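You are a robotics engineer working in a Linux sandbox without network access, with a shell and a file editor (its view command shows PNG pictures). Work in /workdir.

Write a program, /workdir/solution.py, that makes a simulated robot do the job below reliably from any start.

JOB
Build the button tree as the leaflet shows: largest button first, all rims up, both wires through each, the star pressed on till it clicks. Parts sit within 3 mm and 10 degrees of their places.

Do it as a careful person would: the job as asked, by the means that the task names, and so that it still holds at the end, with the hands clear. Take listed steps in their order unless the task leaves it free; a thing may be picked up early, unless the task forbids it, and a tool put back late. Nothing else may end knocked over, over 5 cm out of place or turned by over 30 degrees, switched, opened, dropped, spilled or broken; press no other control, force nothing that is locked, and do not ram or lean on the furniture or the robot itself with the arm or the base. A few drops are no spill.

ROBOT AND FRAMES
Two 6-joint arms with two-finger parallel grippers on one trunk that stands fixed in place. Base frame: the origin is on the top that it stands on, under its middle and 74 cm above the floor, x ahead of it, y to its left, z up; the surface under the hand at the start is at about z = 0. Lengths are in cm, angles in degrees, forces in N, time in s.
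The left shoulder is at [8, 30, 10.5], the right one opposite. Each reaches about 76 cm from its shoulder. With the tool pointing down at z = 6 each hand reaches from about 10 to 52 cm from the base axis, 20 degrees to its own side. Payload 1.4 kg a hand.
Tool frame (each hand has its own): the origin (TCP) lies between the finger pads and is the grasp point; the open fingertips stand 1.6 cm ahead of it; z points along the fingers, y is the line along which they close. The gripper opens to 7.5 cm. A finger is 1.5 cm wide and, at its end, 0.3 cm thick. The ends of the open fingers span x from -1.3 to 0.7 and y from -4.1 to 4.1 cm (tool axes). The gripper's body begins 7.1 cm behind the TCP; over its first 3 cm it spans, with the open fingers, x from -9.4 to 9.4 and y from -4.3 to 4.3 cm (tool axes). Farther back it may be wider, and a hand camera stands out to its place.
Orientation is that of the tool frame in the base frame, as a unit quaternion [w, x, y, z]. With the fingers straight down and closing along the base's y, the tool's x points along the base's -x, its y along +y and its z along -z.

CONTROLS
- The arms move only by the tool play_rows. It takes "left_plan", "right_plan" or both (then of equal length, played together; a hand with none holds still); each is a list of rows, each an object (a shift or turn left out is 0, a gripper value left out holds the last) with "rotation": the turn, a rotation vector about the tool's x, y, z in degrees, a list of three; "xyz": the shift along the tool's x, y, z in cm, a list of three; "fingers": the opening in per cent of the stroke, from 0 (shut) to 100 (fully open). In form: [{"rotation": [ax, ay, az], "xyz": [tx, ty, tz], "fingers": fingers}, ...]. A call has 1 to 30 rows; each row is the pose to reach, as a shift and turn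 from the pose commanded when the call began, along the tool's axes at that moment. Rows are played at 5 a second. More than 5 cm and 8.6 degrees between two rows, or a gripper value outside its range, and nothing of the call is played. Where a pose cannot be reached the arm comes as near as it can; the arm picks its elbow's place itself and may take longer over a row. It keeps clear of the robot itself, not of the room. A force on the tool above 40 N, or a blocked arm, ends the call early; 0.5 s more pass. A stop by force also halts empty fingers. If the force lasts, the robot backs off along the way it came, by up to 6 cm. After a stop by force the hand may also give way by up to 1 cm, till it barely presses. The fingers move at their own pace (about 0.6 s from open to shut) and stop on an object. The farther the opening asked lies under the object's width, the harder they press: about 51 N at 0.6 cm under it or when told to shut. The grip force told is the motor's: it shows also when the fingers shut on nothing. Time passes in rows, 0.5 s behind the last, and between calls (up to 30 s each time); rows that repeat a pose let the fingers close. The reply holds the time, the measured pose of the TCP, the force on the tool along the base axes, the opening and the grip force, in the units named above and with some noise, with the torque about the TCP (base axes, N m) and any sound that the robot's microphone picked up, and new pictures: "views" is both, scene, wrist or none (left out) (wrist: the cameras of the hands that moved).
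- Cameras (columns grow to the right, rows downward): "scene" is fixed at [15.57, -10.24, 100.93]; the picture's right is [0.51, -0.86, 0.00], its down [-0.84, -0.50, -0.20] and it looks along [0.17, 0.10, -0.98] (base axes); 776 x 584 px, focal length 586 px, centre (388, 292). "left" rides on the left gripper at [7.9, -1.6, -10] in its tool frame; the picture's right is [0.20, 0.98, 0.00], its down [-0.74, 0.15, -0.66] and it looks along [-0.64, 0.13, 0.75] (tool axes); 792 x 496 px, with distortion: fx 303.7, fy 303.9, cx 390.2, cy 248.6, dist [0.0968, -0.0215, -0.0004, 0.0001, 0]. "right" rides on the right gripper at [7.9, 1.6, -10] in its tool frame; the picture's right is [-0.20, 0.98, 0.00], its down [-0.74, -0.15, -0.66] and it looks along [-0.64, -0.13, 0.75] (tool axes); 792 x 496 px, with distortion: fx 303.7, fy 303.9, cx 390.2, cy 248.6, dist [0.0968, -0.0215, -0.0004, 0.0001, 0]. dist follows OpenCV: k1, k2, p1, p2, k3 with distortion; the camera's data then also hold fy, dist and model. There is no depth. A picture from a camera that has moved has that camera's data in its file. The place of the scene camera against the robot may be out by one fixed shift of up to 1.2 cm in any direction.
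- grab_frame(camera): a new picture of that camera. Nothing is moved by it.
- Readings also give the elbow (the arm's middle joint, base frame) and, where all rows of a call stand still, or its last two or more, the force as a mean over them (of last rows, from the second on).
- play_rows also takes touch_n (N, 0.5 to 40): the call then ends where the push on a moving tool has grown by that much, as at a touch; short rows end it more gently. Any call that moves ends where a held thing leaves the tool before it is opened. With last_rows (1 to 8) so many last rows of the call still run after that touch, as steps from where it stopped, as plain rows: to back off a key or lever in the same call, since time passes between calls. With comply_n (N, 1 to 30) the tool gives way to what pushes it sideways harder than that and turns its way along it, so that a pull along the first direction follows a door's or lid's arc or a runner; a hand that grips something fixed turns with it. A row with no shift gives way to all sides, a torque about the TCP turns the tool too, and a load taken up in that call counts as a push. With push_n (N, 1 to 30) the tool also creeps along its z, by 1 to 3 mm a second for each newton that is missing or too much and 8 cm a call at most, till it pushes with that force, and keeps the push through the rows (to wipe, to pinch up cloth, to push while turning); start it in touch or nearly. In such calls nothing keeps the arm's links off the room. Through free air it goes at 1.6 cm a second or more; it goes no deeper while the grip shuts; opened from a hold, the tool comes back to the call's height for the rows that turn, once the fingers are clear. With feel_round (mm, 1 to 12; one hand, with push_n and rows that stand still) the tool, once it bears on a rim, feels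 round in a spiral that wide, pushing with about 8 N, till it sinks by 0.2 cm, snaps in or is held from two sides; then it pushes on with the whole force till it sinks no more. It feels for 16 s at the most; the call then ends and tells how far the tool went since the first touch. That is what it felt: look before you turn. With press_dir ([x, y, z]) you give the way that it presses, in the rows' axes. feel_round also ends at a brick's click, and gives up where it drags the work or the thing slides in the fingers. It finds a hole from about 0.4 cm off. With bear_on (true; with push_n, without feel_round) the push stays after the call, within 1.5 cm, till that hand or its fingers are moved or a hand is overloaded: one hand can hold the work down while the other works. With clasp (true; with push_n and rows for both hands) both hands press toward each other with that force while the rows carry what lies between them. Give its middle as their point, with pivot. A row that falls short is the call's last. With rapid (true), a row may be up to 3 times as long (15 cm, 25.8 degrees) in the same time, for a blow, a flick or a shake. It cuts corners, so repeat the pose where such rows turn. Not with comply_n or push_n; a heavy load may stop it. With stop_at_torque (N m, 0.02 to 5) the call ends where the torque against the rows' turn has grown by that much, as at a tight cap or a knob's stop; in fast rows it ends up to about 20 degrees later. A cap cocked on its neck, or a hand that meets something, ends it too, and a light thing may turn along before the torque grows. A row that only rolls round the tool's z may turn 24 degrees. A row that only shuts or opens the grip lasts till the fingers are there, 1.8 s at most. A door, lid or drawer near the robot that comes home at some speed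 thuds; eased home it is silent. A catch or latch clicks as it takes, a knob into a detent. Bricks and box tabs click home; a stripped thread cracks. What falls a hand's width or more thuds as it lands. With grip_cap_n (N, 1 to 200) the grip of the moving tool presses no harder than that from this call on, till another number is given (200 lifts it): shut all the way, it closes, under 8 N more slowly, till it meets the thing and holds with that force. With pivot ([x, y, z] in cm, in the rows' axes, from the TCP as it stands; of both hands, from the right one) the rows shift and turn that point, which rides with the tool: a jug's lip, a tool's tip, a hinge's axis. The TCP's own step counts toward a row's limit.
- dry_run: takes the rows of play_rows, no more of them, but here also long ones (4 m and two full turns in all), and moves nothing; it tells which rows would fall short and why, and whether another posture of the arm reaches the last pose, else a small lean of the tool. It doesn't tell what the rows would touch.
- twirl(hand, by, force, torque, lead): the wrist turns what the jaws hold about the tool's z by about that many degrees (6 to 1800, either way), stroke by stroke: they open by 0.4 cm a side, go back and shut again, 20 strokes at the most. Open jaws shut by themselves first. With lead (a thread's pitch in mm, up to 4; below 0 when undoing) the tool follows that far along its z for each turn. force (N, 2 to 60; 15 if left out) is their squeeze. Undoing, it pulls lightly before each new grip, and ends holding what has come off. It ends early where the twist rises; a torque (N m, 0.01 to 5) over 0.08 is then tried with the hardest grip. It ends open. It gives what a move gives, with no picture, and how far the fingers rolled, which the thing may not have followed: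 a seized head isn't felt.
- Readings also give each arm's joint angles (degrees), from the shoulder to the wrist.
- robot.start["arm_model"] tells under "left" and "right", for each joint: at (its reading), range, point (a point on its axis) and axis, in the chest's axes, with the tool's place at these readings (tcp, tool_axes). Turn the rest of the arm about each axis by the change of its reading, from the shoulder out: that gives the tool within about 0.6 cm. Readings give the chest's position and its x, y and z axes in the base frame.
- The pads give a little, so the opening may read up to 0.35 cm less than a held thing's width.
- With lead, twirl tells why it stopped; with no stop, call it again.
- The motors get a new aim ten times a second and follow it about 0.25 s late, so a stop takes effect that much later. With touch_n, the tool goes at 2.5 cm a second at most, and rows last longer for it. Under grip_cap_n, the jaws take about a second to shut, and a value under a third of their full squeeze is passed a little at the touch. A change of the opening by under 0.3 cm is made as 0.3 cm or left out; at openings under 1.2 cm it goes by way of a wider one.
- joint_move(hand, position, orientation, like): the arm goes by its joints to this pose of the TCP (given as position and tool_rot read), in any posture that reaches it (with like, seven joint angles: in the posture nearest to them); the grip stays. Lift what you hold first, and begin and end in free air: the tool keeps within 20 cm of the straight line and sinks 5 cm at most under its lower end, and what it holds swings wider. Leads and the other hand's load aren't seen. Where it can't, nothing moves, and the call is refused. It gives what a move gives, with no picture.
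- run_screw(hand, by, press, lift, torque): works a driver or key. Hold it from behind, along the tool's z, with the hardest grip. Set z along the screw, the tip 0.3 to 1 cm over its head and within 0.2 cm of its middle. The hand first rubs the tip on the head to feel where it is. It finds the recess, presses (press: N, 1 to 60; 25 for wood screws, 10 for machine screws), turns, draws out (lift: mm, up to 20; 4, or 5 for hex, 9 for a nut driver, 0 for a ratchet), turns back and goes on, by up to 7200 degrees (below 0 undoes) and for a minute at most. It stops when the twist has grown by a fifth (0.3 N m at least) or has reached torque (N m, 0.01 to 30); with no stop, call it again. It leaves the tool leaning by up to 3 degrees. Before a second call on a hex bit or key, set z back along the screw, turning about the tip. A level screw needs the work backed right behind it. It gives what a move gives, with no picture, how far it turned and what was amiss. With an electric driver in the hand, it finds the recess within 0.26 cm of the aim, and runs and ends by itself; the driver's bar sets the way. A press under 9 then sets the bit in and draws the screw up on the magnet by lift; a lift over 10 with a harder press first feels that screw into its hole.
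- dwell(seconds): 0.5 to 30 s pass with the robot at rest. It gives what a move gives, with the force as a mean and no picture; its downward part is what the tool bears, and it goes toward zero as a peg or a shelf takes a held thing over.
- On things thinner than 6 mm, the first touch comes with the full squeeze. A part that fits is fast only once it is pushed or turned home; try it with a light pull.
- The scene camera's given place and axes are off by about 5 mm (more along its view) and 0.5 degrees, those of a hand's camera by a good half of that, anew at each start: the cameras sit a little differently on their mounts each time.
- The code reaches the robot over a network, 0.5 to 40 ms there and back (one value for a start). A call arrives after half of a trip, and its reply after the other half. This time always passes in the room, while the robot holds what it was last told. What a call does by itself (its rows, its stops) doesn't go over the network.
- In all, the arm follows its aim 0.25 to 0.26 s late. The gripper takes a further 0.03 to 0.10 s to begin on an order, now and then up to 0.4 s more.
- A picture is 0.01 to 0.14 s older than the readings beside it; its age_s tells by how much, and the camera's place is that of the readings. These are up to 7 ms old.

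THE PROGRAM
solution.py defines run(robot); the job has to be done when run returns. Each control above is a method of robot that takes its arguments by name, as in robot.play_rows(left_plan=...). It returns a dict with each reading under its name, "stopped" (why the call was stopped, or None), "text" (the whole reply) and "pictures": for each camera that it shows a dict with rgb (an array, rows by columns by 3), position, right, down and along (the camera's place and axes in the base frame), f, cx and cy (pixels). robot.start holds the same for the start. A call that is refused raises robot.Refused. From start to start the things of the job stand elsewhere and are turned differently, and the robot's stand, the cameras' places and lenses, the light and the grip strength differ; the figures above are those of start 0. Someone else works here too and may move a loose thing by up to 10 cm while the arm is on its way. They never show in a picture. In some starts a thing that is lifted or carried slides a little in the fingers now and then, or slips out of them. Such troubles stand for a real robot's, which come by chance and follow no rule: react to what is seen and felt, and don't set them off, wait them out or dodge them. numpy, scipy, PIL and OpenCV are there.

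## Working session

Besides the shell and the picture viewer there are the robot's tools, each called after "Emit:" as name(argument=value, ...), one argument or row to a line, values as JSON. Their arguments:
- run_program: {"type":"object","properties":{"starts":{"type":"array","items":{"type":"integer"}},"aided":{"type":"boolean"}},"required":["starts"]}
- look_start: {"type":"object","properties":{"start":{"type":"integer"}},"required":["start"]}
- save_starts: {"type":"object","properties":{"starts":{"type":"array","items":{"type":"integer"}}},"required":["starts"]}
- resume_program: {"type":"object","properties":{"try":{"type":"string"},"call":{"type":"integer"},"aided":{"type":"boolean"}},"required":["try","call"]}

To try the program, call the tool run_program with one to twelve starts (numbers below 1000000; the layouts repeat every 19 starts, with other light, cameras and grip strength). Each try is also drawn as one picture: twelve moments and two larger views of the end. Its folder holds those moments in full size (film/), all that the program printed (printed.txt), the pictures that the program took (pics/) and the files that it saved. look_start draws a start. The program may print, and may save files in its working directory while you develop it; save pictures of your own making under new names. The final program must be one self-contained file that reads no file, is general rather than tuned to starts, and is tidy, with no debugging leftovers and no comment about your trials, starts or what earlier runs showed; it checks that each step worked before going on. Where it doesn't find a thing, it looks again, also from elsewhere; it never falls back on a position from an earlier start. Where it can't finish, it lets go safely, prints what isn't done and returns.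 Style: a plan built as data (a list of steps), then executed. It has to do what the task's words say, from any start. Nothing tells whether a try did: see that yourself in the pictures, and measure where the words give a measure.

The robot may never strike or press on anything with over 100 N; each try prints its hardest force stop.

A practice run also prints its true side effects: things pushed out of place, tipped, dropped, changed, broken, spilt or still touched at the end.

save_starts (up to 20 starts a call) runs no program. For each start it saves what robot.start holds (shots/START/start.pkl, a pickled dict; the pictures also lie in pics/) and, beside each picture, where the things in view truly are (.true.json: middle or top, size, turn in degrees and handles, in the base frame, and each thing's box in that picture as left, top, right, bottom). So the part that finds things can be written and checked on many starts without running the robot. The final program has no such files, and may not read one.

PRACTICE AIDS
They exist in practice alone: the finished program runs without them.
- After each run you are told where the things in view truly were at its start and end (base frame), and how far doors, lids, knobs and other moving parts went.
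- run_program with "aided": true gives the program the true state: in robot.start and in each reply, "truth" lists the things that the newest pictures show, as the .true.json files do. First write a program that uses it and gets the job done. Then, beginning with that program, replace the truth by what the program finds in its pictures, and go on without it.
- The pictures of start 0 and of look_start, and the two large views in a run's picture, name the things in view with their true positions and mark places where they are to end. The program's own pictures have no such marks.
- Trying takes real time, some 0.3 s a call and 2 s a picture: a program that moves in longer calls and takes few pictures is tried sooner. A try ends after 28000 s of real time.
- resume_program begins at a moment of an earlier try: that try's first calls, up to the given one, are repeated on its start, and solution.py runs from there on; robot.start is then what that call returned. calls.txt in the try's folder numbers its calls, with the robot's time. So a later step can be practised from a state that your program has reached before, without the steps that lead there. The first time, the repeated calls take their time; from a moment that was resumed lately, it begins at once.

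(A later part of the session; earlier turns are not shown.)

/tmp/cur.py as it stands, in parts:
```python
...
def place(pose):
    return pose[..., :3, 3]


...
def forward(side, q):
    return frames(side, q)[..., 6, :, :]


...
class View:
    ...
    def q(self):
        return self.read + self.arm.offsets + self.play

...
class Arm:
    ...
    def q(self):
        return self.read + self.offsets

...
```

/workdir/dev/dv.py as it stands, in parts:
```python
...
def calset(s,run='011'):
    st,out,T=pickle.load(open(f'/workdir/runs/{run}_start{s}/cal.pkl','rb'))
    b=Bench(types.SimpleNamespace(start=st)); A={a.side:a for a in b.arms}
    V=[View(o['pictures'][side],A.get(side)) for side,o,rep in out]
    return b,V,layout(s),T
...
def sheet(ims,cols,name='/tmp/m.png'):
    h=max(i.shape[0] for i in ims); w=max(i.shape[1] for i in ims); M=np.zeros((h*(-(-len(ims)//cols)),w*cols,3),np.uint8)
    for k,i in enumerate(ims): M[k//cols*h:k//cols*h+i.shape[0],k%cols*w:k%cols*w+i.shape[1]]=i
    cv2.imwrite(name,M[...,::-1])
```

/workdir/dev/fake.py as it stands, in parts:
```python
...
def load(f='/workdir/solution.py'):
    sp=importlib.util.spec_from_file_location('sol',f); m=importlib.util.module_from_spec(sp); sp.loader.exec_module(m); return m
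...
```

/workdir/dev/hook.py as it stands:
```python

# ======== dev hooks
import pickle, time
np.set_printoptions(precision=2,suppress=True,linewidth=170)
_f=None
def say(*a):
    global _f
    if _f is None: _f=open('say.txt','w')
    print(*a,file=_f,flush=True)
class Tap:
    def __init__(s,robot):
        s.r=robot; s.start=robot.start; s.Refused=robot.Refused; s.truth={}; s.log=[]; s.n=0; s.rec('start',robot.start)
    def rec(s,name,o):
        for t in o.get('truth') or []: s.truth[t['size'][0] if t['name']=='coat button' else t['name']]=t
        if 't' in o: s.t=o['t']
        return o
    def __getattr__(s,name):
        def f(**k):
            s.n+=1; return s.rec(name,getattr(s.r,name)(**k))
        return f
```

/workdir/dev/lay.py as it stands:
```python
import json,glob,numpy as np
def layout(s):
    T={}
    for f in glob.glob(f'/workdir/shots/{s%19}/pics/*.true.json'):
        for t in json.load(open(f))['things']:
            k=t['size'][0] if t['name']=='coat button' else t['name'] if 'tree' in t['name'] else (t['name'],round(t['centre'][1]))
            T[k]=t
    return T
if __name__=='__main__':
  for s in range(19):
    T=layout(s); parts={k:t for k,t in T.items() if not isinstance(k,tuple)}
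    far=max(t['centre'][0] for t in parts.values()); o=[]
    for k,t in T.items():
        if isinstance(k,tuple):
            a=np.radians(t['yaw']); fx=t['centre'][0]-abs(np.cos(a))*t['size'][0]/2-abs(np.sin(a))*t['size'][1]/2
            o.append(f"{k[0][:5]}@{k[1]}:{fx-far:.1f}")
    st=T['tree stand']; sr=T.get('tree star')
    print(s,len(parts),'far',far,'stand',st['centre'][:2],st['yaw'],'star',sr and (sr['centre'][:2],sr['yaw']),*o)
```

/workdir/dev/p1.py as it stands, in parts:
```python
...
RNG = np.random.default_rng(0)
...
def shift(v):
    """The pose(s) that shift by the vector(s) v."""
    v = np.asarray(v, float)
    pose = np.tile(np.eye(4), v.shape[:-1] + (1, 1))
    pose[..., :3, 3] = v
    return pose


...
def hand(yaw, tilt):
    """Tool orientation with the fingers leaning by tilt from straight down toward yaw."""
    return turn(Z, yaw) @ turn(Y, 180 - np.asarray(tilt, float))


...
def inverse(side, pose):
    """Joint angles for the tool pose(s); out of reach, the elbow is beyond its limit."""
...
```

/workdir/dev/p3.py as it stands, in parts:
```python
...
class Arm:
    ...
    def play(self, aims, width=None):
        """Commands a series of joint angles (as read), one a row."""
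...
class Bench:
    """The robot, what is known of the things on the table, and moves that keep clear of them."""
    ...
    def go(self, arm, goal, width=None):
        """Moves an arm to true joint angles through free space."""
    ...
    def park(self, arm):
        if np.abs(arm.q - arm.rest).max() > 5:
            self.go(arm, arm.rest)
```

```bash
cd /workdir/dev && python3 lay.py; ls ../runs; cat > /tmp/a.py <<'E'
import sys; sys.path.insert(0,'/workdir/dev')
from dv import *
b,V,T,_=calset(3)
ims=[cv2.resize(np.clip(255*(v.image/200)**.8,0,255).astype(np.uint8),(528,330),interpolation=cv2.INTER_AREA) for v in V[:4]+V[8:12]+V[-1:]]
sheet(ims,3)
E
python3 /tmp/a.py
```

```text
0 9 far 49.8 stand [20.7, 1.7] 138.0 star ([12.2, -15.6], 144.0) stock@-32:6.6 stock@40:6.6 leafl@8:6.1 stock@-52:6.6
1 9 far 50.9 stand [39.2, 2.0] -8.0 star ([33.2, -14.9], -175.0) stock@-32:5.5 stock@40:5.5 leafl@7:3.3 stock@-52:5.5
2 9 far 45.7 stand [39.3, 5.4] -69.0 star ([12.8, -21.5], -13.0) stock@34:10.6 stock@-38:10.6 leafl@-4:6.0 stock@-58:10.6 gable@70:-0.4
3 9 far 46.0 stand [14.1, 7.0] -164.0 star ([22.0, -23.5], 34.0) stock@-32:10.4 stock@40:10.4 stock@-52:10.4 leafl@1:5.2
4 8 far 39.6 stand [39.6, 7.8] -139.0 star ([23.7, -11.7], -166.0) stock@34:11.8 stock@-38:11.8 leafl@-1:9.6 stock@-58:11.8 gable@70:0.7
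5 9 far 47.8 stand [36.8, 12.1] 87.0 star ([24.7, -19.2], 127.0) stock@-22:8.6 stock@-42:8.6 leafl@15:9.8 stock@50:8.6
6 9 far 45.9 stand [31.1, 4.5] -50.0 star ([15.7, -2.4], -159.0) stock@-28:10.5 stock@44:10.5 leafl@6:5.2 stock@-48:10.5
7 9 far 43.1 stand [26.4, 5.7] 137.0 star ([28.1, -22.6], -46.0) stock@-28:8.2 stock@44:8.2 leafl@7:4.3 stock@-48:8.2
8 9 far 45.0 stand [42.8, -16.9] 50.0 star ([12.9, -22.5], -86.0) stock@30:11.4 stock@-42:11.4 leafl@-6:7.1 gable@65:0.3 stock@-62:11.4
9 9 far 48.5 stand [37.2, 8.2] -121.0 star ([10.7, -16.3], -84.0) stock@-32:7.9 stock@40:7.9 leafl@4:5.4 stock@-52:7.9
10 9 far 40.9 stand [23.6, 7.7] 3.0 star ([16.8, -13.4], -148.0) stock@-28:15.5 stock@44:15.5 leafl@5:6.4 stock@-48:15.5
11 9 far 35.1 stand [32.6, 10.9] 144.0 star ([3.0, -16.1], -178.0) stock@-32:11.2 stock@40:11.2 leafl@3:6.7 stock@-52:11.2
12 9 far 38.0 stand [18.1, 5.0] -16.0 star ([15.4, -7.9], -1.0) stock@-28:13.4 leafl@9:7.8 stock@44:13.4 stock@-48:13.4
13 9 far 47.1 stand [39.8, 2.2] -79.0 star ([18.8, -22.0], 145.0) stock@-32:9.2 stock@40:9.2 leafl@4:6.8 stock@-52:9.2
14 9 far 39.5 stand [29.1, 6.6] 95.0 star ([12.1, -10.4], -120.0) stock@-28:11.9 leafl@8:4.3 stock@44:11.9 stock@-48:11.9
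15 9 far 41.2 stand [16.8, 6.7] -38.0 star ([29.3, -28.2], -5.0) stock@-32:15.1 stock@40:15.1 stock@-52:15.1 leafl@1:11.1
16 9 far 42.6 stand [40.8, 4.6] -179.0 star ([28.8, -28.1], -162.0) stock@34:8.8 stock@-38:8.8 leafl@-4:5.5 stock@-58:8.8
17 9 far 38.2 stand [35.5, 4.4] 97.0 star ([13.0, -10.4], 65.0) stock@-28:13.1 leafl@12:9.1 stock@44:13.1 stock@-48:13.1
18 8 far 37.7 stand [30.5, 3.1] 165.0 star ([19.5, -14.3], 171.0) stock@-28:8.6 stock@44:8.6 stock@-48:8.6 leafl@4:7.4
002_start19
003_start0
004_start0
004_start9
005_start0
006_start0
007_start1
008_start0
009_start0
010_start0
011_start0
011_start1
011_start10
011_start11
011_start2
011_start3
011_start4
011_start5
011_start6
011_start7
011_start8
011_start9
```

View /tmp/m.png

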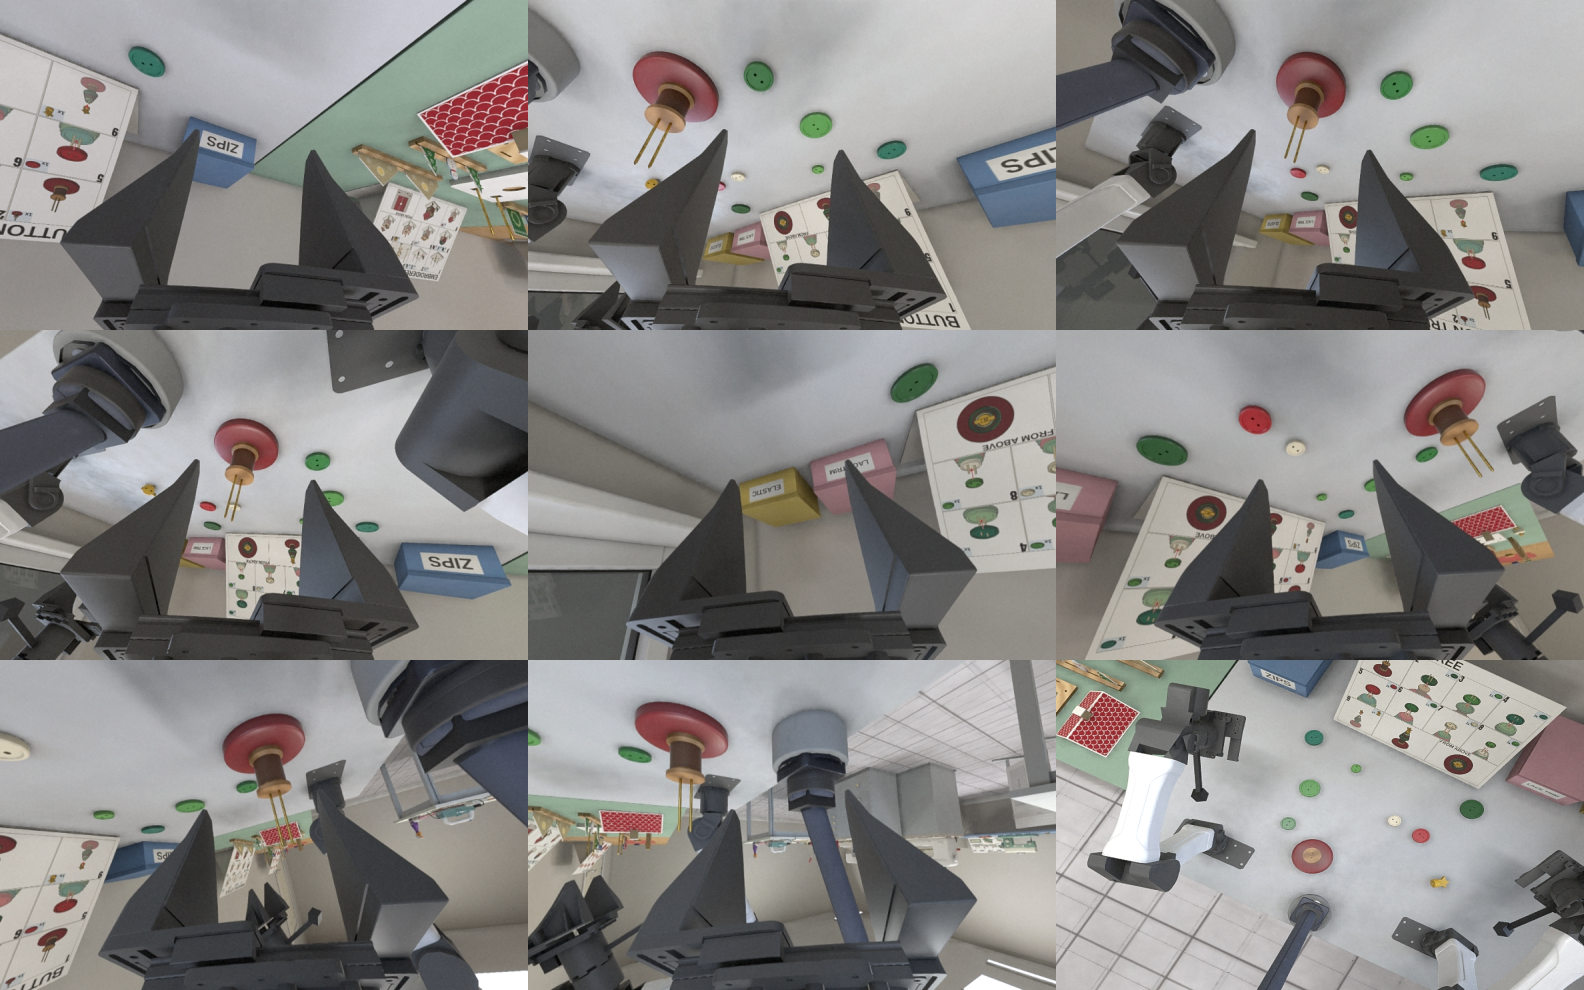

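```bash
cd /workdir && ls runs/009_start0/pics runs/010_start0/pics runs/006_start0/pics | grep -v json | tr '\n' ' '; cat dev/e6.py dev/e7.py; cat dev/mont.py
```

```text
runs/006_start0/pics: 000_left.png 000_right.png 000_scene.png 114_left.png 115_right.png 117_left.png 118_right.png 121_left.png 124_left.png 126_left.png 127_left.png 130_right.png 130_scene.png 132_right.png 133_right.png 134_right.png 135_right.png 137_right.png 138_right.png 140_right.png 140_scene.png 141_left.png 143_right.png 143_scene.png 144_left.png 146_right.png 146_scene.png 147_left.png  runs/009_start0/pics: 000_left.png 000_right.png 000_scene.png 006_right.png 007_right.png 008_right.png 009_right.png 013_right.png 022_right.png 027_right.png 032_right.png 037_right.png 043_right.png 048_right.png 052_right.png 054_right.png 055_right.png 055_scene.png  runs/010_start0/pics: 000_left.png 000_right.png 000_scene.png 006_right.png 007_right.png 008_right.png 009_right.png 013_right.png 022_right.png 025_right.png 027_right.png 030_right.png 032_right.png 035_right.png 037_right.png 040_right.png 043_right.png 045_right.png 048_right.png 051_right.png 052_right.png 054_right.png 055_right.png 055_scene.png def run(robot):
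    x=X(robot); x.off['right']=np.array([-1.7,0.7,-0.2,2.2,-1.6,-1.1]); x.off['left']=np.array([-.3,1.5,-1,3,1.8,-2.2])
    def to(h,p,R,tag,q=True,**kw):
        p1,R1=x.raw(h,p,R)
        return (x.goq if q else x.go)(h,p1,R1,tag=tag,**kw)
    def fix(h,p,R,tag,**kw):
        pt,Rt=x.true(h); c,C=x.cmd[h]
        return x.go(h,c+p-pt,R@Rt.T@C,tag=tag,**kw)
    def T(k): t=x.truth[k]; return np.array(t['centre']),t['yaw'],t['tilt']
    b=np.array([37.4,-15,.4])+[0,-.4,0]; h='right'
    yaw_st=138-90; R=tool(80-90+0,25); tip=lambda R:R@[0,0,1.2]
    to(h,b+[0,0,8]-tip(R),R,'pre')
    to(h,b+[0,0,2]-tip(R),R,'pre2',q=False,fingers=95); fix(h,b+[0,0,2]-tip(R),R,'fix')
    o=x.by(h,np.array([0,0,-3.]),step=.3,touch_n=4,tag='touch')
    x.by(h,np.array([0,0,.1]),tag='ease')
    o=x.by(h,np.zeros(3),fingers=0,tag='grip',views='wrist'); print('grip',T(5.8))
    o=x.by(h,np.array([0,0,6.]),tag='lift'); print('no picture:', 'truth' in o, T(5.8))
    to(h,[35,-12,20],tool(20,25),'up')
    R=tool(yaw_st,25); st=np.array([20.7,1.7,0])
    to(h,st+[0,0,17]-tip(R),R,'over',views='wrist')
    u=Rz(yaw_st)@[1,0,0]; v=Rz(yaw_st)@[0,1,0]
    for du,dv,dy in ((0,0,0),(.15,0,0),(.25,0,0),(0,.15,0),(0,.25,0),(0,0,10),(.35,0,0),(0,0,0)):
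        for z in (15.2,14.7,14.3,13.9,13.6):
            s,sy,_=T('tree stand'); c,cy,ct=T(5.8); g=np.r_[s[:2],z]+du*u+dv*v; e=(sy+dy-cy+90)%180-90
            p,Q=x.cmd[h]; x.go(h,p+(g-c)*[.8,.8,1],Rz(e*.8)@Q,tag='servo',views='wrist')
        s,sy,_=T('tree stand'); c,cy,ct=T(5.8); print('try',du,dv,dy,'rel',np.array([(c-s)@u,(c-s)@v]),'z',c[2],'dyaw',cy-sy,'tilt',ct)
        for k in range(3):
            o=x.by(h,np.array([0,0,-.6]),step=.15,tag='down',views='wrist',hold=2)
            s2,sy2,st2=T('tree stand'); c,cy,ct=T(5.8); print('    rel',np.array([(c-s2)@u,(c-s2)@v]),'z',c[2],'dyaw',cy-sy2,'tilt',ct,'stand',(s2-s)[:2],st2,'F',o[h+'_wrist_force'],'lag',x.pose(h)[0]-x.cmd[h][0])
        if (du,dv,dy)==(0,0,0) and k==2 and 'again' in locals(): break
        again=1
        x.by(h,np.array([0,0,4.]),step=.5,tag='up',views='wrist')
    for k in range(5):
        o=x.by(h,np.array([0,0,-1.]),step=.25,tag='down',views='wrist',hold=2)
        s2,sy2,st2=T('tree stand'); c,cy,ct=T(5.8); print('    rel',np.array([(c-s2)@u,(c-s2)@v]),'z',c[2],'dyaw',cy-sy2,'tilt',ct,'stand',(s2-s)[:2],st2,'F',o[h+'_wrist_force'],'lag',x.pose(h)[0]-x.cmd[h][0])
    x.by(h,np.zeros(3),fingers=90,tag='open',views='wrist'); print(T(5.8),T('tree stand'))
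    x.by(h,np.array([0,0,4.])-3*u,tag='up',views='both'); print(T(5.8),T('tree stand'))
    x.save()
def run(robot):
    x=X(robot); x.off['right']=np.array([-1.7,0.7,-0.2,2.2,-1.6,-1.1]); x.off['left']=np.array([-.3,1.5,-1,3,1.8,-2.2])
    def to(h,p,R,tag,q=True,**kw):
        p1,R1=x.raw(h,p,R)
        return (x.goq if q else x.go)(h,p1,R1,tag=tag,**kw)
    def fix(h,p,R,tag,**kw):
        pt,Rt=x.true(h); c,C=x.cmd[h]
        return x.go(h,c+p-pt,R@Rt.T@C,tag=tag,**kw)
    def T(k): t=x.truth[k]; return np.array(t['centre']),t['yaw'],t['tilt']
    h='right'; S='tree star'
    ax=Rz(54)@Ry(13)@[1,0,0]; foot=np.array([12.2,-15.6,.9])-1.45*ax+Rz(54)@[0,.65,0]; R=tool(54,-20); tip=R@[-.1,0,.8]
    to(h,[20,-14,16],tool(54,-5),'s0',fingers=70)
    to(h,foot-tip+[0,0,7],R,'s1'); fix(h,foot-tip+[0,0,7],R,'s1')
    to(h,foot-tip+[0,0,2],R,'s2',q=False); fix(h,foot-tip+[0,0,2],R,'s2',views='wrist')
    x.by(h,np.array([0,0,-2.]),step=.4,touch_n=5,tag='down',views='wrist'); print(T(S))
    x.by(h,np.zeros(3),fingers=0,tag='grip',views='wrist'); print(T(S))
    x.by(h,np.array([2,2,7.]),tag='lift',views='wrist'); print(T(S))
    to(h,[26,-12,18],tool(50,10),'up')
    to(h,[24,-6,20],tool(50,50),'up2')
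    R=tool(48,83); st=np.array([20.7,1.7,0]); u=Rz(48)@[1,0,0]; v=Rz(48)@[0,1,0]
    R=vr(-3*u)@R; to(h,st+[0,0,18]-R@[-.1,0,.8],R,'over',views='wrist'); print(T(S))
    for z in (17.6,17.1,16.7,16.3,16,15.7,15.5):
        s,sy,_=T('tree stand'); c,cy,ct=T(S); g=np.r_[s[:2],z]-.07*v; e=(sy-cy+90)%180-90
        p,Q=x.cmd[h]; d=(g-c)*[.8,.8,1]; x.go(h,p+d+Q@[0,0,.8]-Rz(e*.8)@Q@[0,0,.8],Rz(e*.8)@Q,tag='servo')
    o=x.by(h,np.zeros(3),views='wrist')
    for k in range(22):
        s2,sy2,st2=T('tree stand'); c,cy,ct=T(S); print('  rel',np.array([(c-s2)@u,(c-s2)@v]),'z',c[2],'dy',cy-sy2,'tilt',ct,'stand',(s2-s)[:2],st2,'F',o[h+'_wrist_force'],'lag',x.pose(h)[0]-x.cmd[h][0],[l for l in o['text'].split('\n') if 'ound' in l or 'click' in l])
        if o[h+'_wrist_force'][2]>32 or ct>8 or 'click' in o['text']: break
        o=x.by(h,np.array([0,0,-.25 if k<8 else -.4]),step=.13,tag='down',hold=2,views='wrist' if k%2==1 else None)
    x.pic(h); x.by(h,np.array([0,0,1.])*(x.pose(h)[0]-x.cmd[h][0]),tag='ease')
    x.by(h,np.zeros(3),fingers=80,tag='open',views='wrist'); print(T(S),T('tree stand'))
    x.by(h,np.array([0,0,2.])-5*u,tag='up',views='both'); print(T(S),T('tree stand'))
    x.save()
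import sys
from PIL import Image
# usage: mont.py out cols scale [crop l,t,r,b] files...
a=sys.argv[1:]; out=a[0]; cols=int(a[1]); sc=float(a[2]); a=a[3:]; crop=None
if ',' in a[0]: crop=tuple(map(int,a[0].split(','))); a=a[1:]
ims=[Image.open(f).convert('RGB') for f in a]
if crop: ims=[i.crop(crop) for i in ims]
ims=[i.resize((int(i.width*sc),int(i.height*sc)),Image.BICUBIC) for i in ims]
w=max(i.width for i in ims); h=max(i.height for i in ims)
m=Image.new('RGB',(w*cols,h*((len(ims)+cols-1)//cols)))
for j,i in enumerate(ims): m.paste(i,((j%cols)*w,(j//cols)*h))
m.save(out)
```

```bash
cd /workdir && R=runs/010_start0/pics; python3 dev/mont.py /tmp/m.png 3 2.2 280,120,520,340 $R/006_right.png $R/007_right.png $R/009_right.png $R/013_right.png $R/022_right.png $R/054_right.png
```

```text
(no output)
```

View /tmp/m.png

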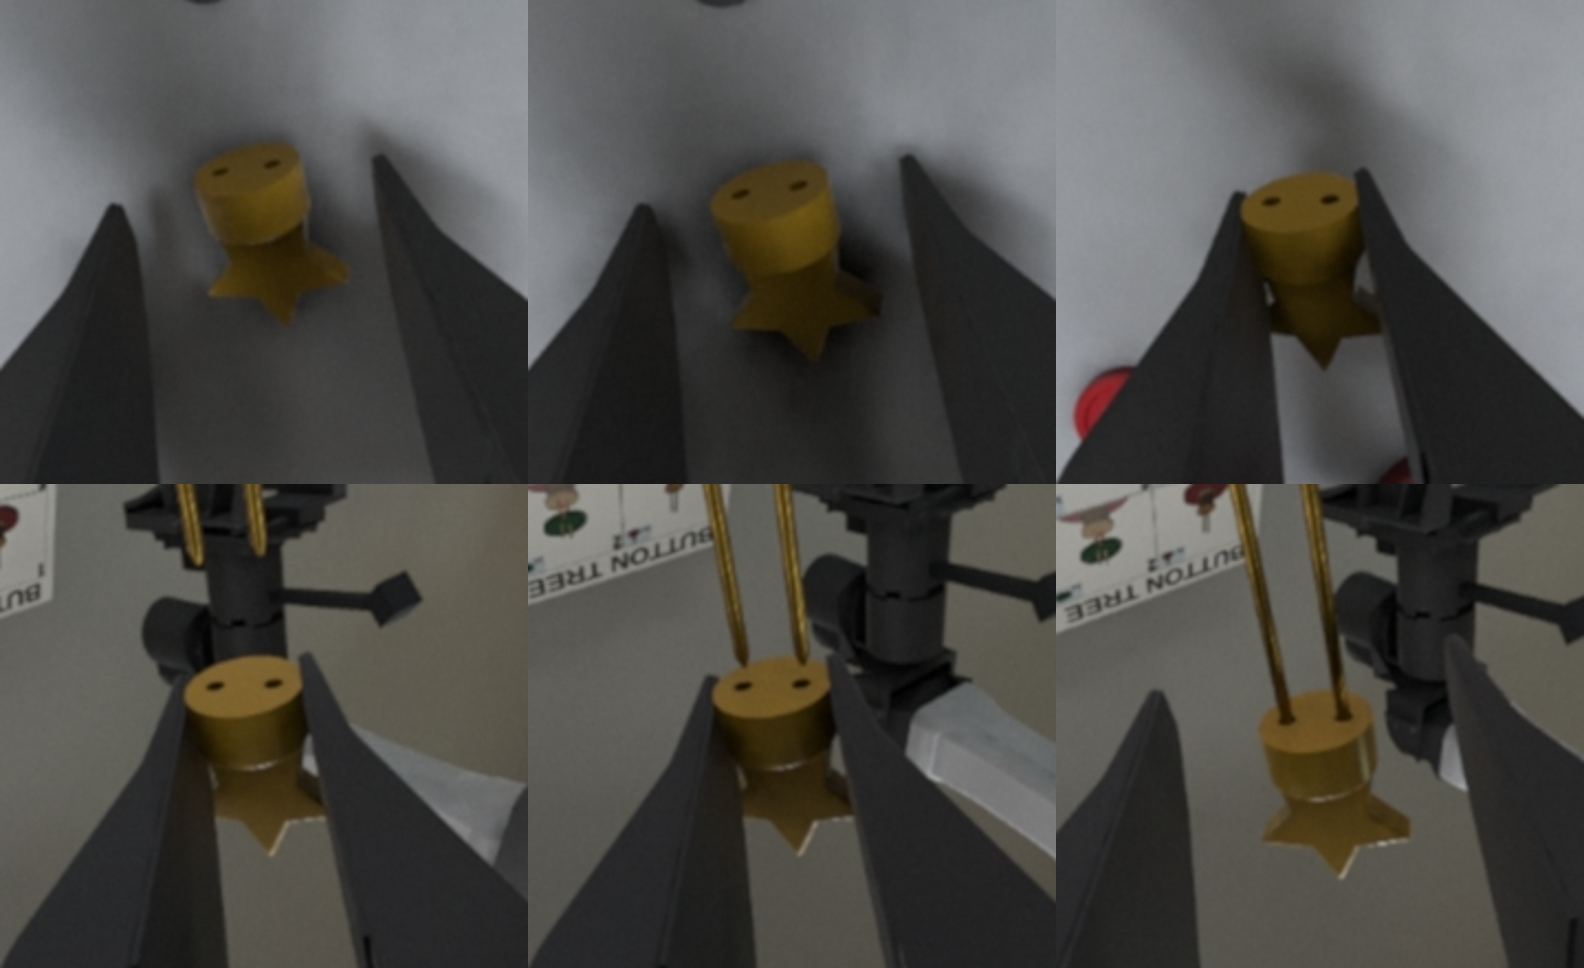

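```bash
cd /workdir/dev && cat > e9.py <<'E'
def run(robot):
    robot=Tap(robot); b=Bench(robot); out=[]
    for arm in b.arms: b.park(arm)
    arm=b.arms[1]
    for p,y,t in (([36,-12,19],50,28),([22,-8,19],20,22),([38,-16,20],35,80)):
        b.go(arm,inverse('right',shift(p)@hand(y,t))); L=[]; v=np.zeros(6); c=arm.aim.copy()
        for k in range(110):
            v=.6*v+RNG.normal(size=6)*.22-.04*(arm.aim-c)
            if k%10==9: robot.dwell(seconds=2.); arm.play([arm.aim])
            else: arm.play([arm.aim+v])
            L.append(np.r_[arm.aim,arm.read,robot.t])
        out.append(np.array(L))
    pickle.dump(out,open('walk.pkl','wb'))
E
cat p1.py p2.py p3.py hook.py e9.py > ../solution.py
```

```text
(no output)
```

Emit:
run_program(
  starts=[0,1,2],
  aided=true,
)

```text
start 0: the program ran to its end; ended at 332 s after 368 calls; force stops 0; side effects: none; picture: runs/012_start0/film.png
truly, at the start (base frame, cm): tree stand middle [20.7, 1.7, 6.4], turned 138.0 degrees; coat button middle [37.4, -15.0, 0.4], turned 80.0 degrees; coat button middle [38.2, 12.8, 0.4], turned -137.0 degrees; coat button middle [49.8, 20.4, 0.4], turned -172.0 degrees; coat button middle [25.8, -11.7, 0.4], turned 49.0 degrees; coat button middle [24.1, 20.3, 0.4], turned -93.0 degrees; coat button middle [35.5, -3.4, 0.4], turned 117.0 degrees; coat button middle [35.0, 21.6, 0.4], turned 11.0 degrees; tree star middle [12.2, -15.6, 0.9], turned 144.0 degrees; stock box middle [66.5, -32.5, 4.1], turned -90.0 degrees; stock box middle [66.5, 39.5, 4.1], turned -90.0 degrees; leaflet middle [66.3, 8.5, 13.3], turned -88.0 degrees; stock box middle [66.5, -52.5, 4.1], turned -90.0 degrees
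truly, at the end (base frame, cm): tree stand middle [20.7, 1.7, 6.4], turned 138.0 degrees; coat button middle [37.4, -15.0, 0.4], turned 80.0 degrees; coat button middle [38.2, 12.8, 0.4], turned -137.0 degrees; coat button middle [49.8, 20.4, 0.4], turned -172.0 degrees; coat button middle [25.8, -11.7, 0.4], turned 49.0 degrees; coat button middle [24.1, 20.3, 0.4], turned -93.0 degrees; coat button middle [35.5, -3.4, 0.4], turned 117.0 degrees; coat button middle [35.0, 21.6, 0.4], turned 11.0 degrees; tree star middle [12.2, -15.6, 0.9], turned 144.0 degrees; stock box middle [66.5, -32.5, 4.1], turned -90.0 degrees; leaflet middle [66.3, 8.5, 13.3], turned -88.0 degrees; cottage roof middle [24.0, 74.5, 4.5], turned -90.0 degrees; stock box middle [66.5, 39.5, 4.1], turned -90.0 degrees

start 1: the program ran to its end; ended at 338 s after 368 calls; force stops 0; side effects: none; picture: runs/012_start1/film.png
truly, at the start (base frame, cm): tree stand middle [39.2, 2.0, 6.4], turned -8.0 degrees; coat button middle [37.5, -24.8, 0.4], turned 88.0 degrees; coat button middle [25.6, -7.5, 0.4], turned 70.0 degrees; coat button middle [42.7, 19.8, 0.4], turned 14.0 degrees; coat button middle [12.7, -10.7, 0.4], turned 23.0 degrees; coat button middle [34.3, 25.3, 0.4], turned -178.0 degrees; coat button middle [48.1, -9.0, 0.4], turned -135.0 degrees; coat button middle [50.9, 1.3, 0.4], turned 151.0 degrees; tree star middle [33.2, -14.9, 0.9], turned -175.0 degrees; stock box middle [66.5, -32.5, 4.1], turned -90.0 degrees; stock box middle [66.5, 39.5, 4.1], turned -90.0 degrees; leaflet middle [66.0, 7.3, 13.3], turned -84.0 degrees; stock box middle [66.5, -52.5, 4.1], turned -90.0 degrees
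truly, at the end (base frame, cm): tree stand middle [39.2, 2.0, 6.4], turned -8.0 degrees; coat button middle [37.5, -24.8, 0.4], turned 88.0 degrees; coat button middle [25.6, -7.5, 0.4], turned 70.0 degrees; coat button middle [42.7, 19.8, 0.4], turned 14.0 degrees; coat button middle [12.7, -10.7, 0.4], turned 23.0 degrees; coat button middle [34.3, 25.3, 0.4], turned -178.0 degrees; coat button middle [48.1, -9.0, 0.4], turned -135.0 degrees; coat button middle [50.9, 1.3, 0.4], turned 151.0 degrees; tree star middle [33.2, -14.9, 0.9], turned -175.0 degrees; stock box middle [66.5, -32.5, 4.1], turned -90.0 degrees; leaflet middle [66.0, 7.3, 13.3], turned -84.0 degrees; cottage roof middle [24.0, 74.5, 4.5], turned -90.0 degrees; stock box middle [66.5, 39.5, 4.1], turned -90.0 degrees

start 2: the program ran to its end; ended at 339 s after 368 calls; force stops 0; side effects: none; picture: runs/012_start2/film.png
truly, at the start (base frame, cm): tree stand middle [39.3, 5.4, 6.4], turned -69.0 degrees; coat button middle [38.2, -18.9, 0.4], turned 150.0 degrees; coat button middle [33.0, -7.3, 0.4], turned 97.0 degrees; coat button middle [42.3, 28.2, 0.4], turned 29.0 degrees; coat button middle [23.2, -2.7, 0.4], turned 107.0 degrees; coat button middle [23.2, 24.7, 0.4], turned -167.0 degrees; coat button middle [45.7, -11.8, 0.4], turned 18.0 degrees; coat button middle [14.4, 11.0, 0.4], turned 90.0 degrees; tree star middle [12.8, -21.5, 0.9], turned -13.0 degrees; stock box middle [66.5, 34.5, 4.1], turned -90.0 degrees; stock box middle [66.5, -37.5, 4.1], turned -90.0 degrees; leaflet middle [62.4, -4.5, 13.3], turned -93.0 degrees; stock box middle [66.5, -57.5, 4.1], turned -90.0 degrees; gable panel middle [45.4, 70.4, 4.4], turned -90.0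 degrees
truly, at the end (base frame, cm): tree stand middle [39.3, 5.4, 6.4], turned -69.0 degrees; coat button middle [38.2, -18.9, 0.4], turned 150.0 degrees; coat button middle [33.0, -7.3, 0.4], turned 97.0 degrees; coat button middle [42.3, 28.2, 0.4], turned 29.0 degrees; coat button middle [23.2, -2.7, 0.4], turned 107.0 degrees; coat button middle [23.2, 24.7, 0.4], turned -167.0 degrees; coat button middle [45.7, -11.8, 0.4], turned 18.0 degrees; tree star middle [12.8, -21.5, 0.9], turned -13.0 degrees; leaflet middle [62.4, -4.5, 13.3], turned -93.0 degrees; stock box middle [66.5, -37.5, 4.1], turned -90.0 degrees; gable panel middle [45.4, 70.4, 4.4], turned -90.0 degrees; stock box middle [66.5, 34.5, 4.1], turned -90.0 degrees
```

```bash
cd /workdir/dev && cat > /tmp/a.py <<'E'
import pickle,numpy as np,cv2
np.set_printoptions(precision=2,suppress=True,linewidth=190)
M=np.full((900,1560,3),255,np.uint8)
for r,(s,p) in enumerate(((0,0),(1,1),(2,2))):
    L=pickle.load(open(f'/workdir/runs/012_start{s}/walk.pkl','rb'))[p]
    for j in range(6):
        a=L[:,j]-L[:,j].mean(); q=L[:,6+j]-L[:,j].mean()
        P=np.c_[j*260+130+a*45,r*300+150-q*45].astype(np.int32)
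        cv2.line(M,(j*260+40,r*300+240),(j*260+220,r*300+60),(200,200,200))
        cv2.polylines(M,[P],False,(200,0,0),1,cv2.LINE_AA)
        for k,x in enumerate(P): cv2.circle(M,tuple(x.tolist()),2,(0,0,255) if k%10==9 else (0,0,0),-1)
cv2.imwrite('/tmp/m.png',M)
for s in range(3):
  for p in range(3):
    L=pickle.load(open(f'/workdir/runs/012_start{s}/walk.pkl','rb'))[p]; o=[]
    for j in range(6):
        a=L[:,j];q=L[:,6+j]; lo,hi=np.meshgrid(np.arange(-2.5,2.5,.025),np.arange(-2.5,2.5,.025))
        pr=np.clip(q[:-1,None,None],a[1:,None,None]+lo,a[1:,None,None]+hi); e=((pr-q[1:,None,None])**2).mean(0)**.5+9*(lo>hi); i=np.unravel_index(e.argmin(),e.shape)
        o.append('%5.2f+-%.2f(%.2f)'%((lo[i]+hi[i])/2,(hi[i]-lo[i])/2,e[i]))
    print(s,p,*o)
E
python3 /tmp/a.py
```

```text
0 0 -0.09+-0.06(0.10) -0.01+-0.19(0.15) -0.01+-0.16(0.23)  0.04+-0.54(0.13)  0.04+-0.51(0.14)  0.02+-0.57(0.11)
0 1 -0.08+-0.10(0.14) -0.06+-0.16(0.11)  0.04+-0.14(0.16) -0.05+-0.50(0.11)  0.04+-0.39(0.13) -0.00+-0.65(0.11)
0 2 -0.00+-0.05(0.17) -0.08+-0.15(0.13)  0.20+-0.15(0.14) -0.11+-0.74(0.17)  0.02+-0.47(0.20)  0.16+-0.64(0.10)
1 0 -0.10+-0.05(0.10)  0.11+-0.24(0.11) -0.14+-0.09(0.17)  0.20+-0.55(0.13)  0.06+-0.54(0.12) -0.16+-0.59(0.10)
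1 1 -0.15+-0.05(0.11) -0.06+-0.19(0.13) -0.00+-0.15(0.15) -0.00+-0.50(0.11)  0.26+-0.59(0.12) -0.18+-0.57(0.12)
1 2 -0.19+-0.06(0.14) -0.06+-0.09(0.09)  0.10+-0.15(0.13)  0.06+-0.74(0.17)  0.29+-0.64(0.18)  0.09+-0.64(0.11)
2 0  0.05+-0.02(0.10)  0.02+-0.17(0.13) -0.00+-0.07(0.21) -0.01+-0.49(0.14) -0.09+-0.51(0.11)  0.06+-0.56(0.10)
2 1 -0.01+-0.06(0.12)  0.09+-0.19(0.11)  0.04+-0.14(0.15) -0.16+-0.59(0.12)  0.05+-0.50(0.10)  0.05+-0.57(0.12)
2 2  0.09+-0.04(0.15) -0.04+-0.16(0.12)  0.19+-0.14(0.15) -0.08+-0.85(0.18) -0.08+-0.52(0.20)  0.06+-0.59(0.08)
```

View /tmp/m.png

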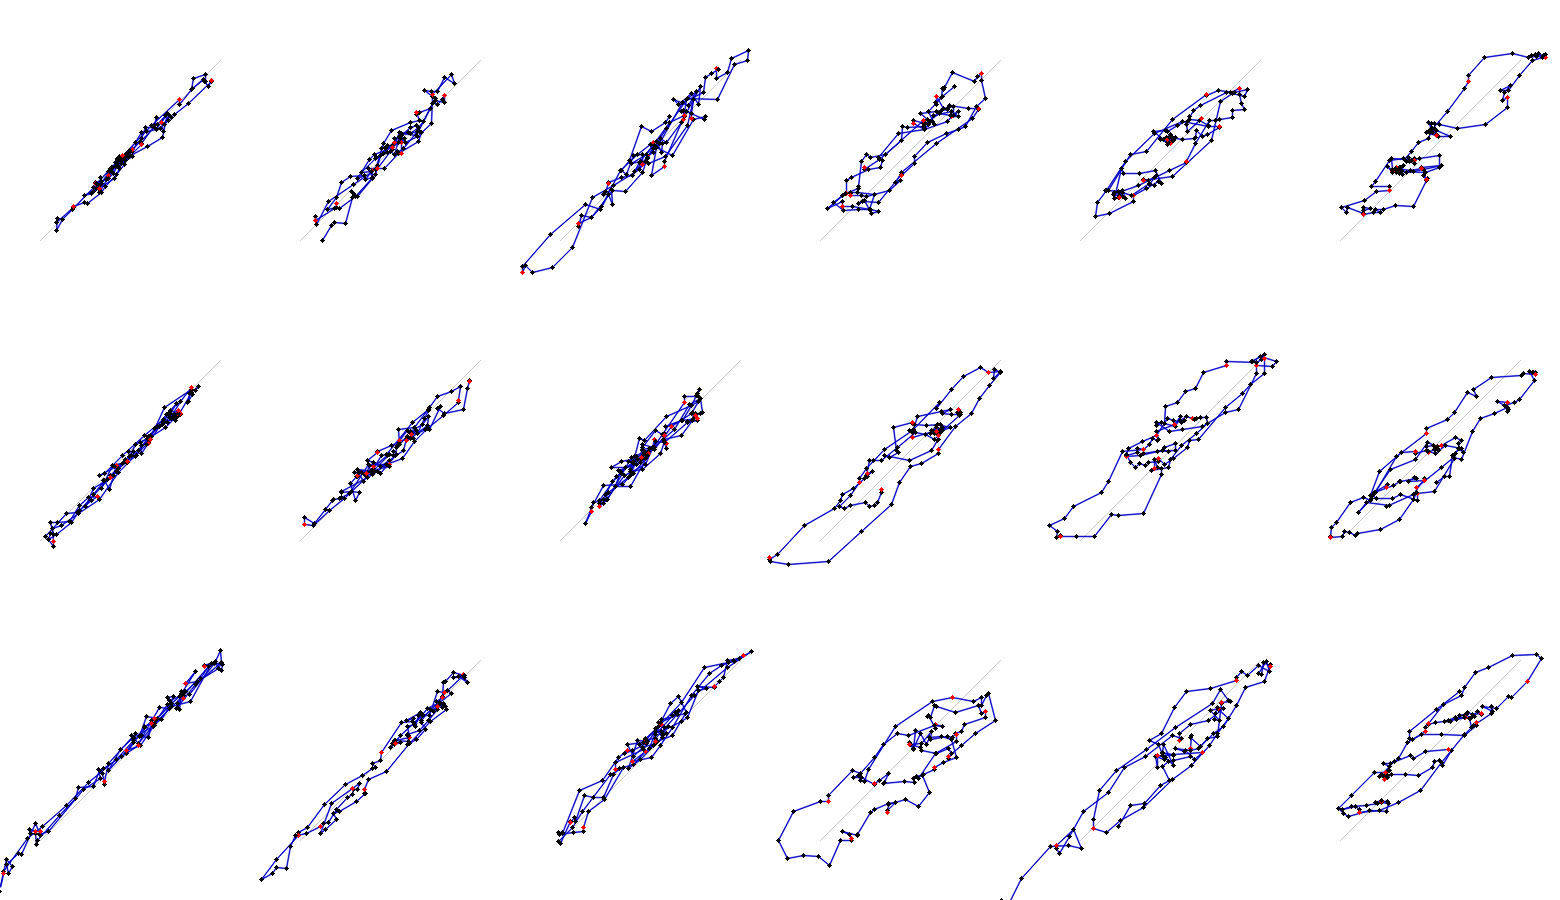

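```bash
cd /workdir/dev && cat > /tmp/a.py <<'E'
import sys; sys.path.insert(0,'/workdir/dev')
from dv import *
for p in range(3):
    A=[];B=[];C=[];D=[];H=[]
    for s in range(3):
        L=pickle.load(open(f'/workdir/runs/012_start{s}/walk.pkl','rb'))[p]
        a=L[:,:6];q=L[:,6:12]; A.append(np.c_[np.diff(a,axis=0),(a-q)[:-1]-(a-q).mean(0)]); B.append(np.diff(q,axis=0))
        pa=place(forward('right',a)); pq=place(forward('right',q)); C.append(np.c_[np.diff(pa,axis=0),(pa-pq)[:-1]-(pa-pq).mean(0)]); D.append(np.diff(pq,axis=0)); H.append(np.diff(pq,axis=0)[8::10])
        if s==0 and p==0: print(np.c_[np.diff(a,axis=0),np.diff(q,axis=0),np.diff(pa,axis=0)*10,np.diff(pq,axis=0)*10][:22])
    A,B,C,D,H=map(np.vstack,(A,B,C,D,H))
    x=np.linalg.lstsq(A,B,rcond=None)[0]; print(x.T,(B-A@x).std(0))
    x=np.linalg.lstsq(C,D,rcond=None)[0]; print(x.T,'mm res',10*(D-C@x).std(0),'step',10*C.std(0),'hold',10*H.std(0))
E
python3 /tmp/a.py
```

```text
[[ 0.3   0.19 -0.08 -0.27 -0.2   0.05  0.1   0.33 -0.12 -0.21  0.13 -0.13  0.72  1.88 -0.41  1.1   1.6  -0.9 ]
 [-0.34  0.06 -0.32 -0.31 -0.23 -0.04 -0.14  0.07 -0.2  -0.34  0.01 -0.04  3.52 -1.26  1.77  2.3   0.3   1.1 ]
 [-0.11  0.26 -0.21  0.14 -0.26  0.05 -0.21 -0.02  0.1  -0.3  -0.12  0.15  1.14 -1.01 -0.54  1.5  -0.9  -0.1 ]
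 [ 0.13  0.16 -0.27 -0.1  -0.23  0.07  0.02  0.58 -0.76  0.07 -0.13  0.    1.18  0.91  0.69  2.7   1.2   0.7 ]
 [-0.14  0.02 -0.17  0.08 -0.05  0.11 -0.03  0.08 -0.21  0.13  0.01 -0.02  0.66 -0.7   0.7   0.3  -0.    0.5 ]
 [-0.22 -0.04  0.11  0.39 -0.26  0.39 -0.35  0.04 -0.1   0.11 -0.01 -0.1  -0.9  -2.6  -0.89  1.1  -2.    0.2 ]
 [ 0.18  0.12  0.15  0.17  0.22  0.64  0.26 -0.1   0.43 -0.12 -0.18  0.09 -2.1   1.34 -1.73 -1.5   0.5  -1.7 ]
 [ 0.51  0.33  0.2  -0.17  0.17  0.47  0.33  0.4   0.   -0.01  0.1   0.37 -1.65  3.64 -2.78 -0.9   2.5  -2.3 ]
 [ 0.    0.    0.    0.    0.    0.    0.17  0.17 -0.21  0.01 -0.2   0.23  0.    0.    0.    0.4   0.9   0.1 ]
 [-0.1  -0.15  0.54 -0.07  0.04 -0.09 -0.08 -0.19  0.79 -0.13  0.07 -0.06 -1.11 -1.28 -1.96 -1.8  -1.4  -3.1 ]
 [ 0.28  0.16  0.46 -0.52  0.07  0.03  0.26  0.04  0.68 -0.16  0.07  0.17 -0.23  2.08 -2.83 -2.3   0.9  -3.7 ]
 [ 0.37 -0.08  0.65 -0.58 -0.07  0.15  0.37  0.21 -0.04 -0.09  0.01  0.15 -1.06  1.89 -2.45 -0.6   2.4  -0.9 ]
 [ 0.2   0.35  0.39 -0.44 -0.09 -0.23  0.19 -0.01  0.78 -0.54 -0.11 -0.11  0.46  1.17 -3.67 -0.7   0.5  -3.6 ]
 [-0.21  0.3   0.3   0.09 -0.18  0.17 -0.3   0.34  0.1  -0.05  0.09 -0.   -0.05 -1.94 -3.45  1.1  -1.2  -2.4 ]
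 [-0.22  0.46  0.01 -0.05 -0.01  0.25 -0.04  0.27  0.22 -0.17 -0.03  0.34  1.17 -0.71 -2.64  0.2   0.   -2.6 ]
 [-0.12  0.06 -0.37 -0.27  0.15  0.29 -0.02  0.2  -0.19 -0.04 -0.06  0.33  2.14  1.08  1.94  0.9   0.4  -0.1 ]
 [-0.13 -0.29 -0.09 -0.37 -0.02  0.21 -0.22  0.   -0.3  -0.17  0.11  0.06  1.63  0.08  2.56  2.    0.    1.8 ]
 [-0.59 -0.16 -0.24 -0.11  0.01  0.07 -0.65 -0.06 -0.15 -0.08 -0.14  0.08  2.74 -2.58  2.38  2.9  -3.4   1.2 ]
 [ 0.    0.    0.    0.    0.    0.   -0.09 -0.43  0.24 -0.29  0.11 -0.07  0.    0.    0.   -0.   -0.3   1.5 ]
 [ 0.07 -0.08  0.04 -0.1   0.15 -0.16  0.08  0.05 -0.02 -0.03 -0.03  0.07 -0.18  0.74  0.41  0.    0.5  -0.1 ]
 [-0.27 -0.06 -0.15 -0.19 -0.1  -0.14 -0.45 -0.06 -0.09 -0.16  0.08 -0.03  2.14 -1.2   1.37  2.1  -1.8   1.  ]
 [-0.07  0.19 -0.14  0.22  0.29  0.08  0.18  0.14 -0.09 -0.19 -0.05  0.02 -0.44  0.31 -0.59  0.6   1.4  -0.1 ]]
[[ 0.89  0.01 -0.03 -0.01  0.05  0.05  0.62 -0.03 -0.05  0.   -0.02  0.03]
 [-0.01  0.51 -0.1  -0.04 -0.03 -0.03 -0.05  0.49 -0.01  0.04 -0.02 -0.02]
 [ 0.03  0.16  0.91  0.05  0.01  0.03  0.    0.    0.57 -0.07  0.02 -0.01]
 [-0.02 -0.1  -0.06  0.37  0.05 -0.07 -0.04 -0.02 -0.05  0.27 -0.03  0.01]
 [-0.05 -0.03  0.05  0.01  0.41 -0.01 -0.22  0.19  0.11 -0.06  0.28 -0.04]
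 [ 0.04 -0.03 -0.01 -0.04  0.05  0.25  0.06  0.04 -0.01  0.   -0.05  0.21]] [0.09 0.12 0.19 0.13 0.13 0.1 ]
[[ 0.64 -0.15  0.11  0.21  0.01 -0.03]
 [-0.07  0.74  0.07  0.04  0.29 -0.06]
 [ 0.05 -0.01  0.72 -0.09 -0.01  0.46]] mm res [0.69 0.6  0.67] step [1.4  1.46 1.88 1.62 1.12 1.22] hold [0.34 0.31 0.35]
[[ 0.8   0.01  0.02 -0.    0.11  0.02  0.73 -0.02  0.06  0.   -0.03 -0.03]
 [-0.    0.59 -0.03 -0.03 -0.02  0.01  0.03  0.6   0.08  0.01 -0.    0.01]
 [-0.04  0.12  0.68  0.04 -0.   -0.01 -0.03  0.03  0.58  0.02  0.03 -0.  ]
 [ 0.02  0.   -0.04  0.4  -0.02  0.    0.02  0.12  0.05  0.27 -0.02  0.  ]
 [ 0.06  0.05  0.01 -0.06  0.37 -0.02 -0.17  0.02 -0.02  0.03  0.26  0.01]
 [ 0.01 -0.03 -0.01 -0.01  0.09  0.36  0.12 -0.    0.06  0.01 -0.03  0.22]] [0.11 0.12 0.14 0.12 0.13 0.12]
[[ 0.62 -0.16  0.08  0.26  0.08  0.11]
 [-0.16  0.6   0.06 -0.02  0.23  0.09]
 [-0.07 -0.02  0.68 -0.01 -0.03  0.67]] mm res [0.56 0.58 0.49] step [1.52 1.28 1.79 1.47 1.5  0.93] hold [0.28 0.32 0.34]
[[ 0.95 -0.06 -0.05  0.01  0.09  0.05  0.63  0.   -0.02 -0.03 -0.05  0.02]
 [-0.04  0.68 -0.04 -0.01 -0.04 -0.01 -0.03  0.49 -0.09  0.    0.02 -0.  ]
 [ 0.01  0.14  0.74  0.11  0.06 -0.03  0.01  0.07  0.65 -0.01  0.02  0.01]
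 [ 0.03 -0.08 -0.01  0.24 -0.03  0.05 -0.08 -0.07 -0.16  0.2  -0.05 -0.01]
 [-0.05  0.08  0.09 -0.    0.42 -0.08 -0.18  0.01 -0.    0.04  0.4  -0.06]
 [-0.01 -0.    0.01  0.05  0.05  0.33  0.07  0.02  0.07 -0.01  0.    0.2 ]] [0.15 0.1  0.14 0.17 0.18 0.11]
[[ 0.64 -0.14  0.04  0.24 -0.04 -0.01]
 [-0.04  0.83  0.01  0.12  0.41 -0.04]
 [-0.22 -0.17  0.77 -0.4  -0.27  0.4 ]] mm res [0.5  0.65 1.12] step [1.13 1.89 2.75 0.97 1.12 2.26] hold [0.19 0.26 0.57]
```

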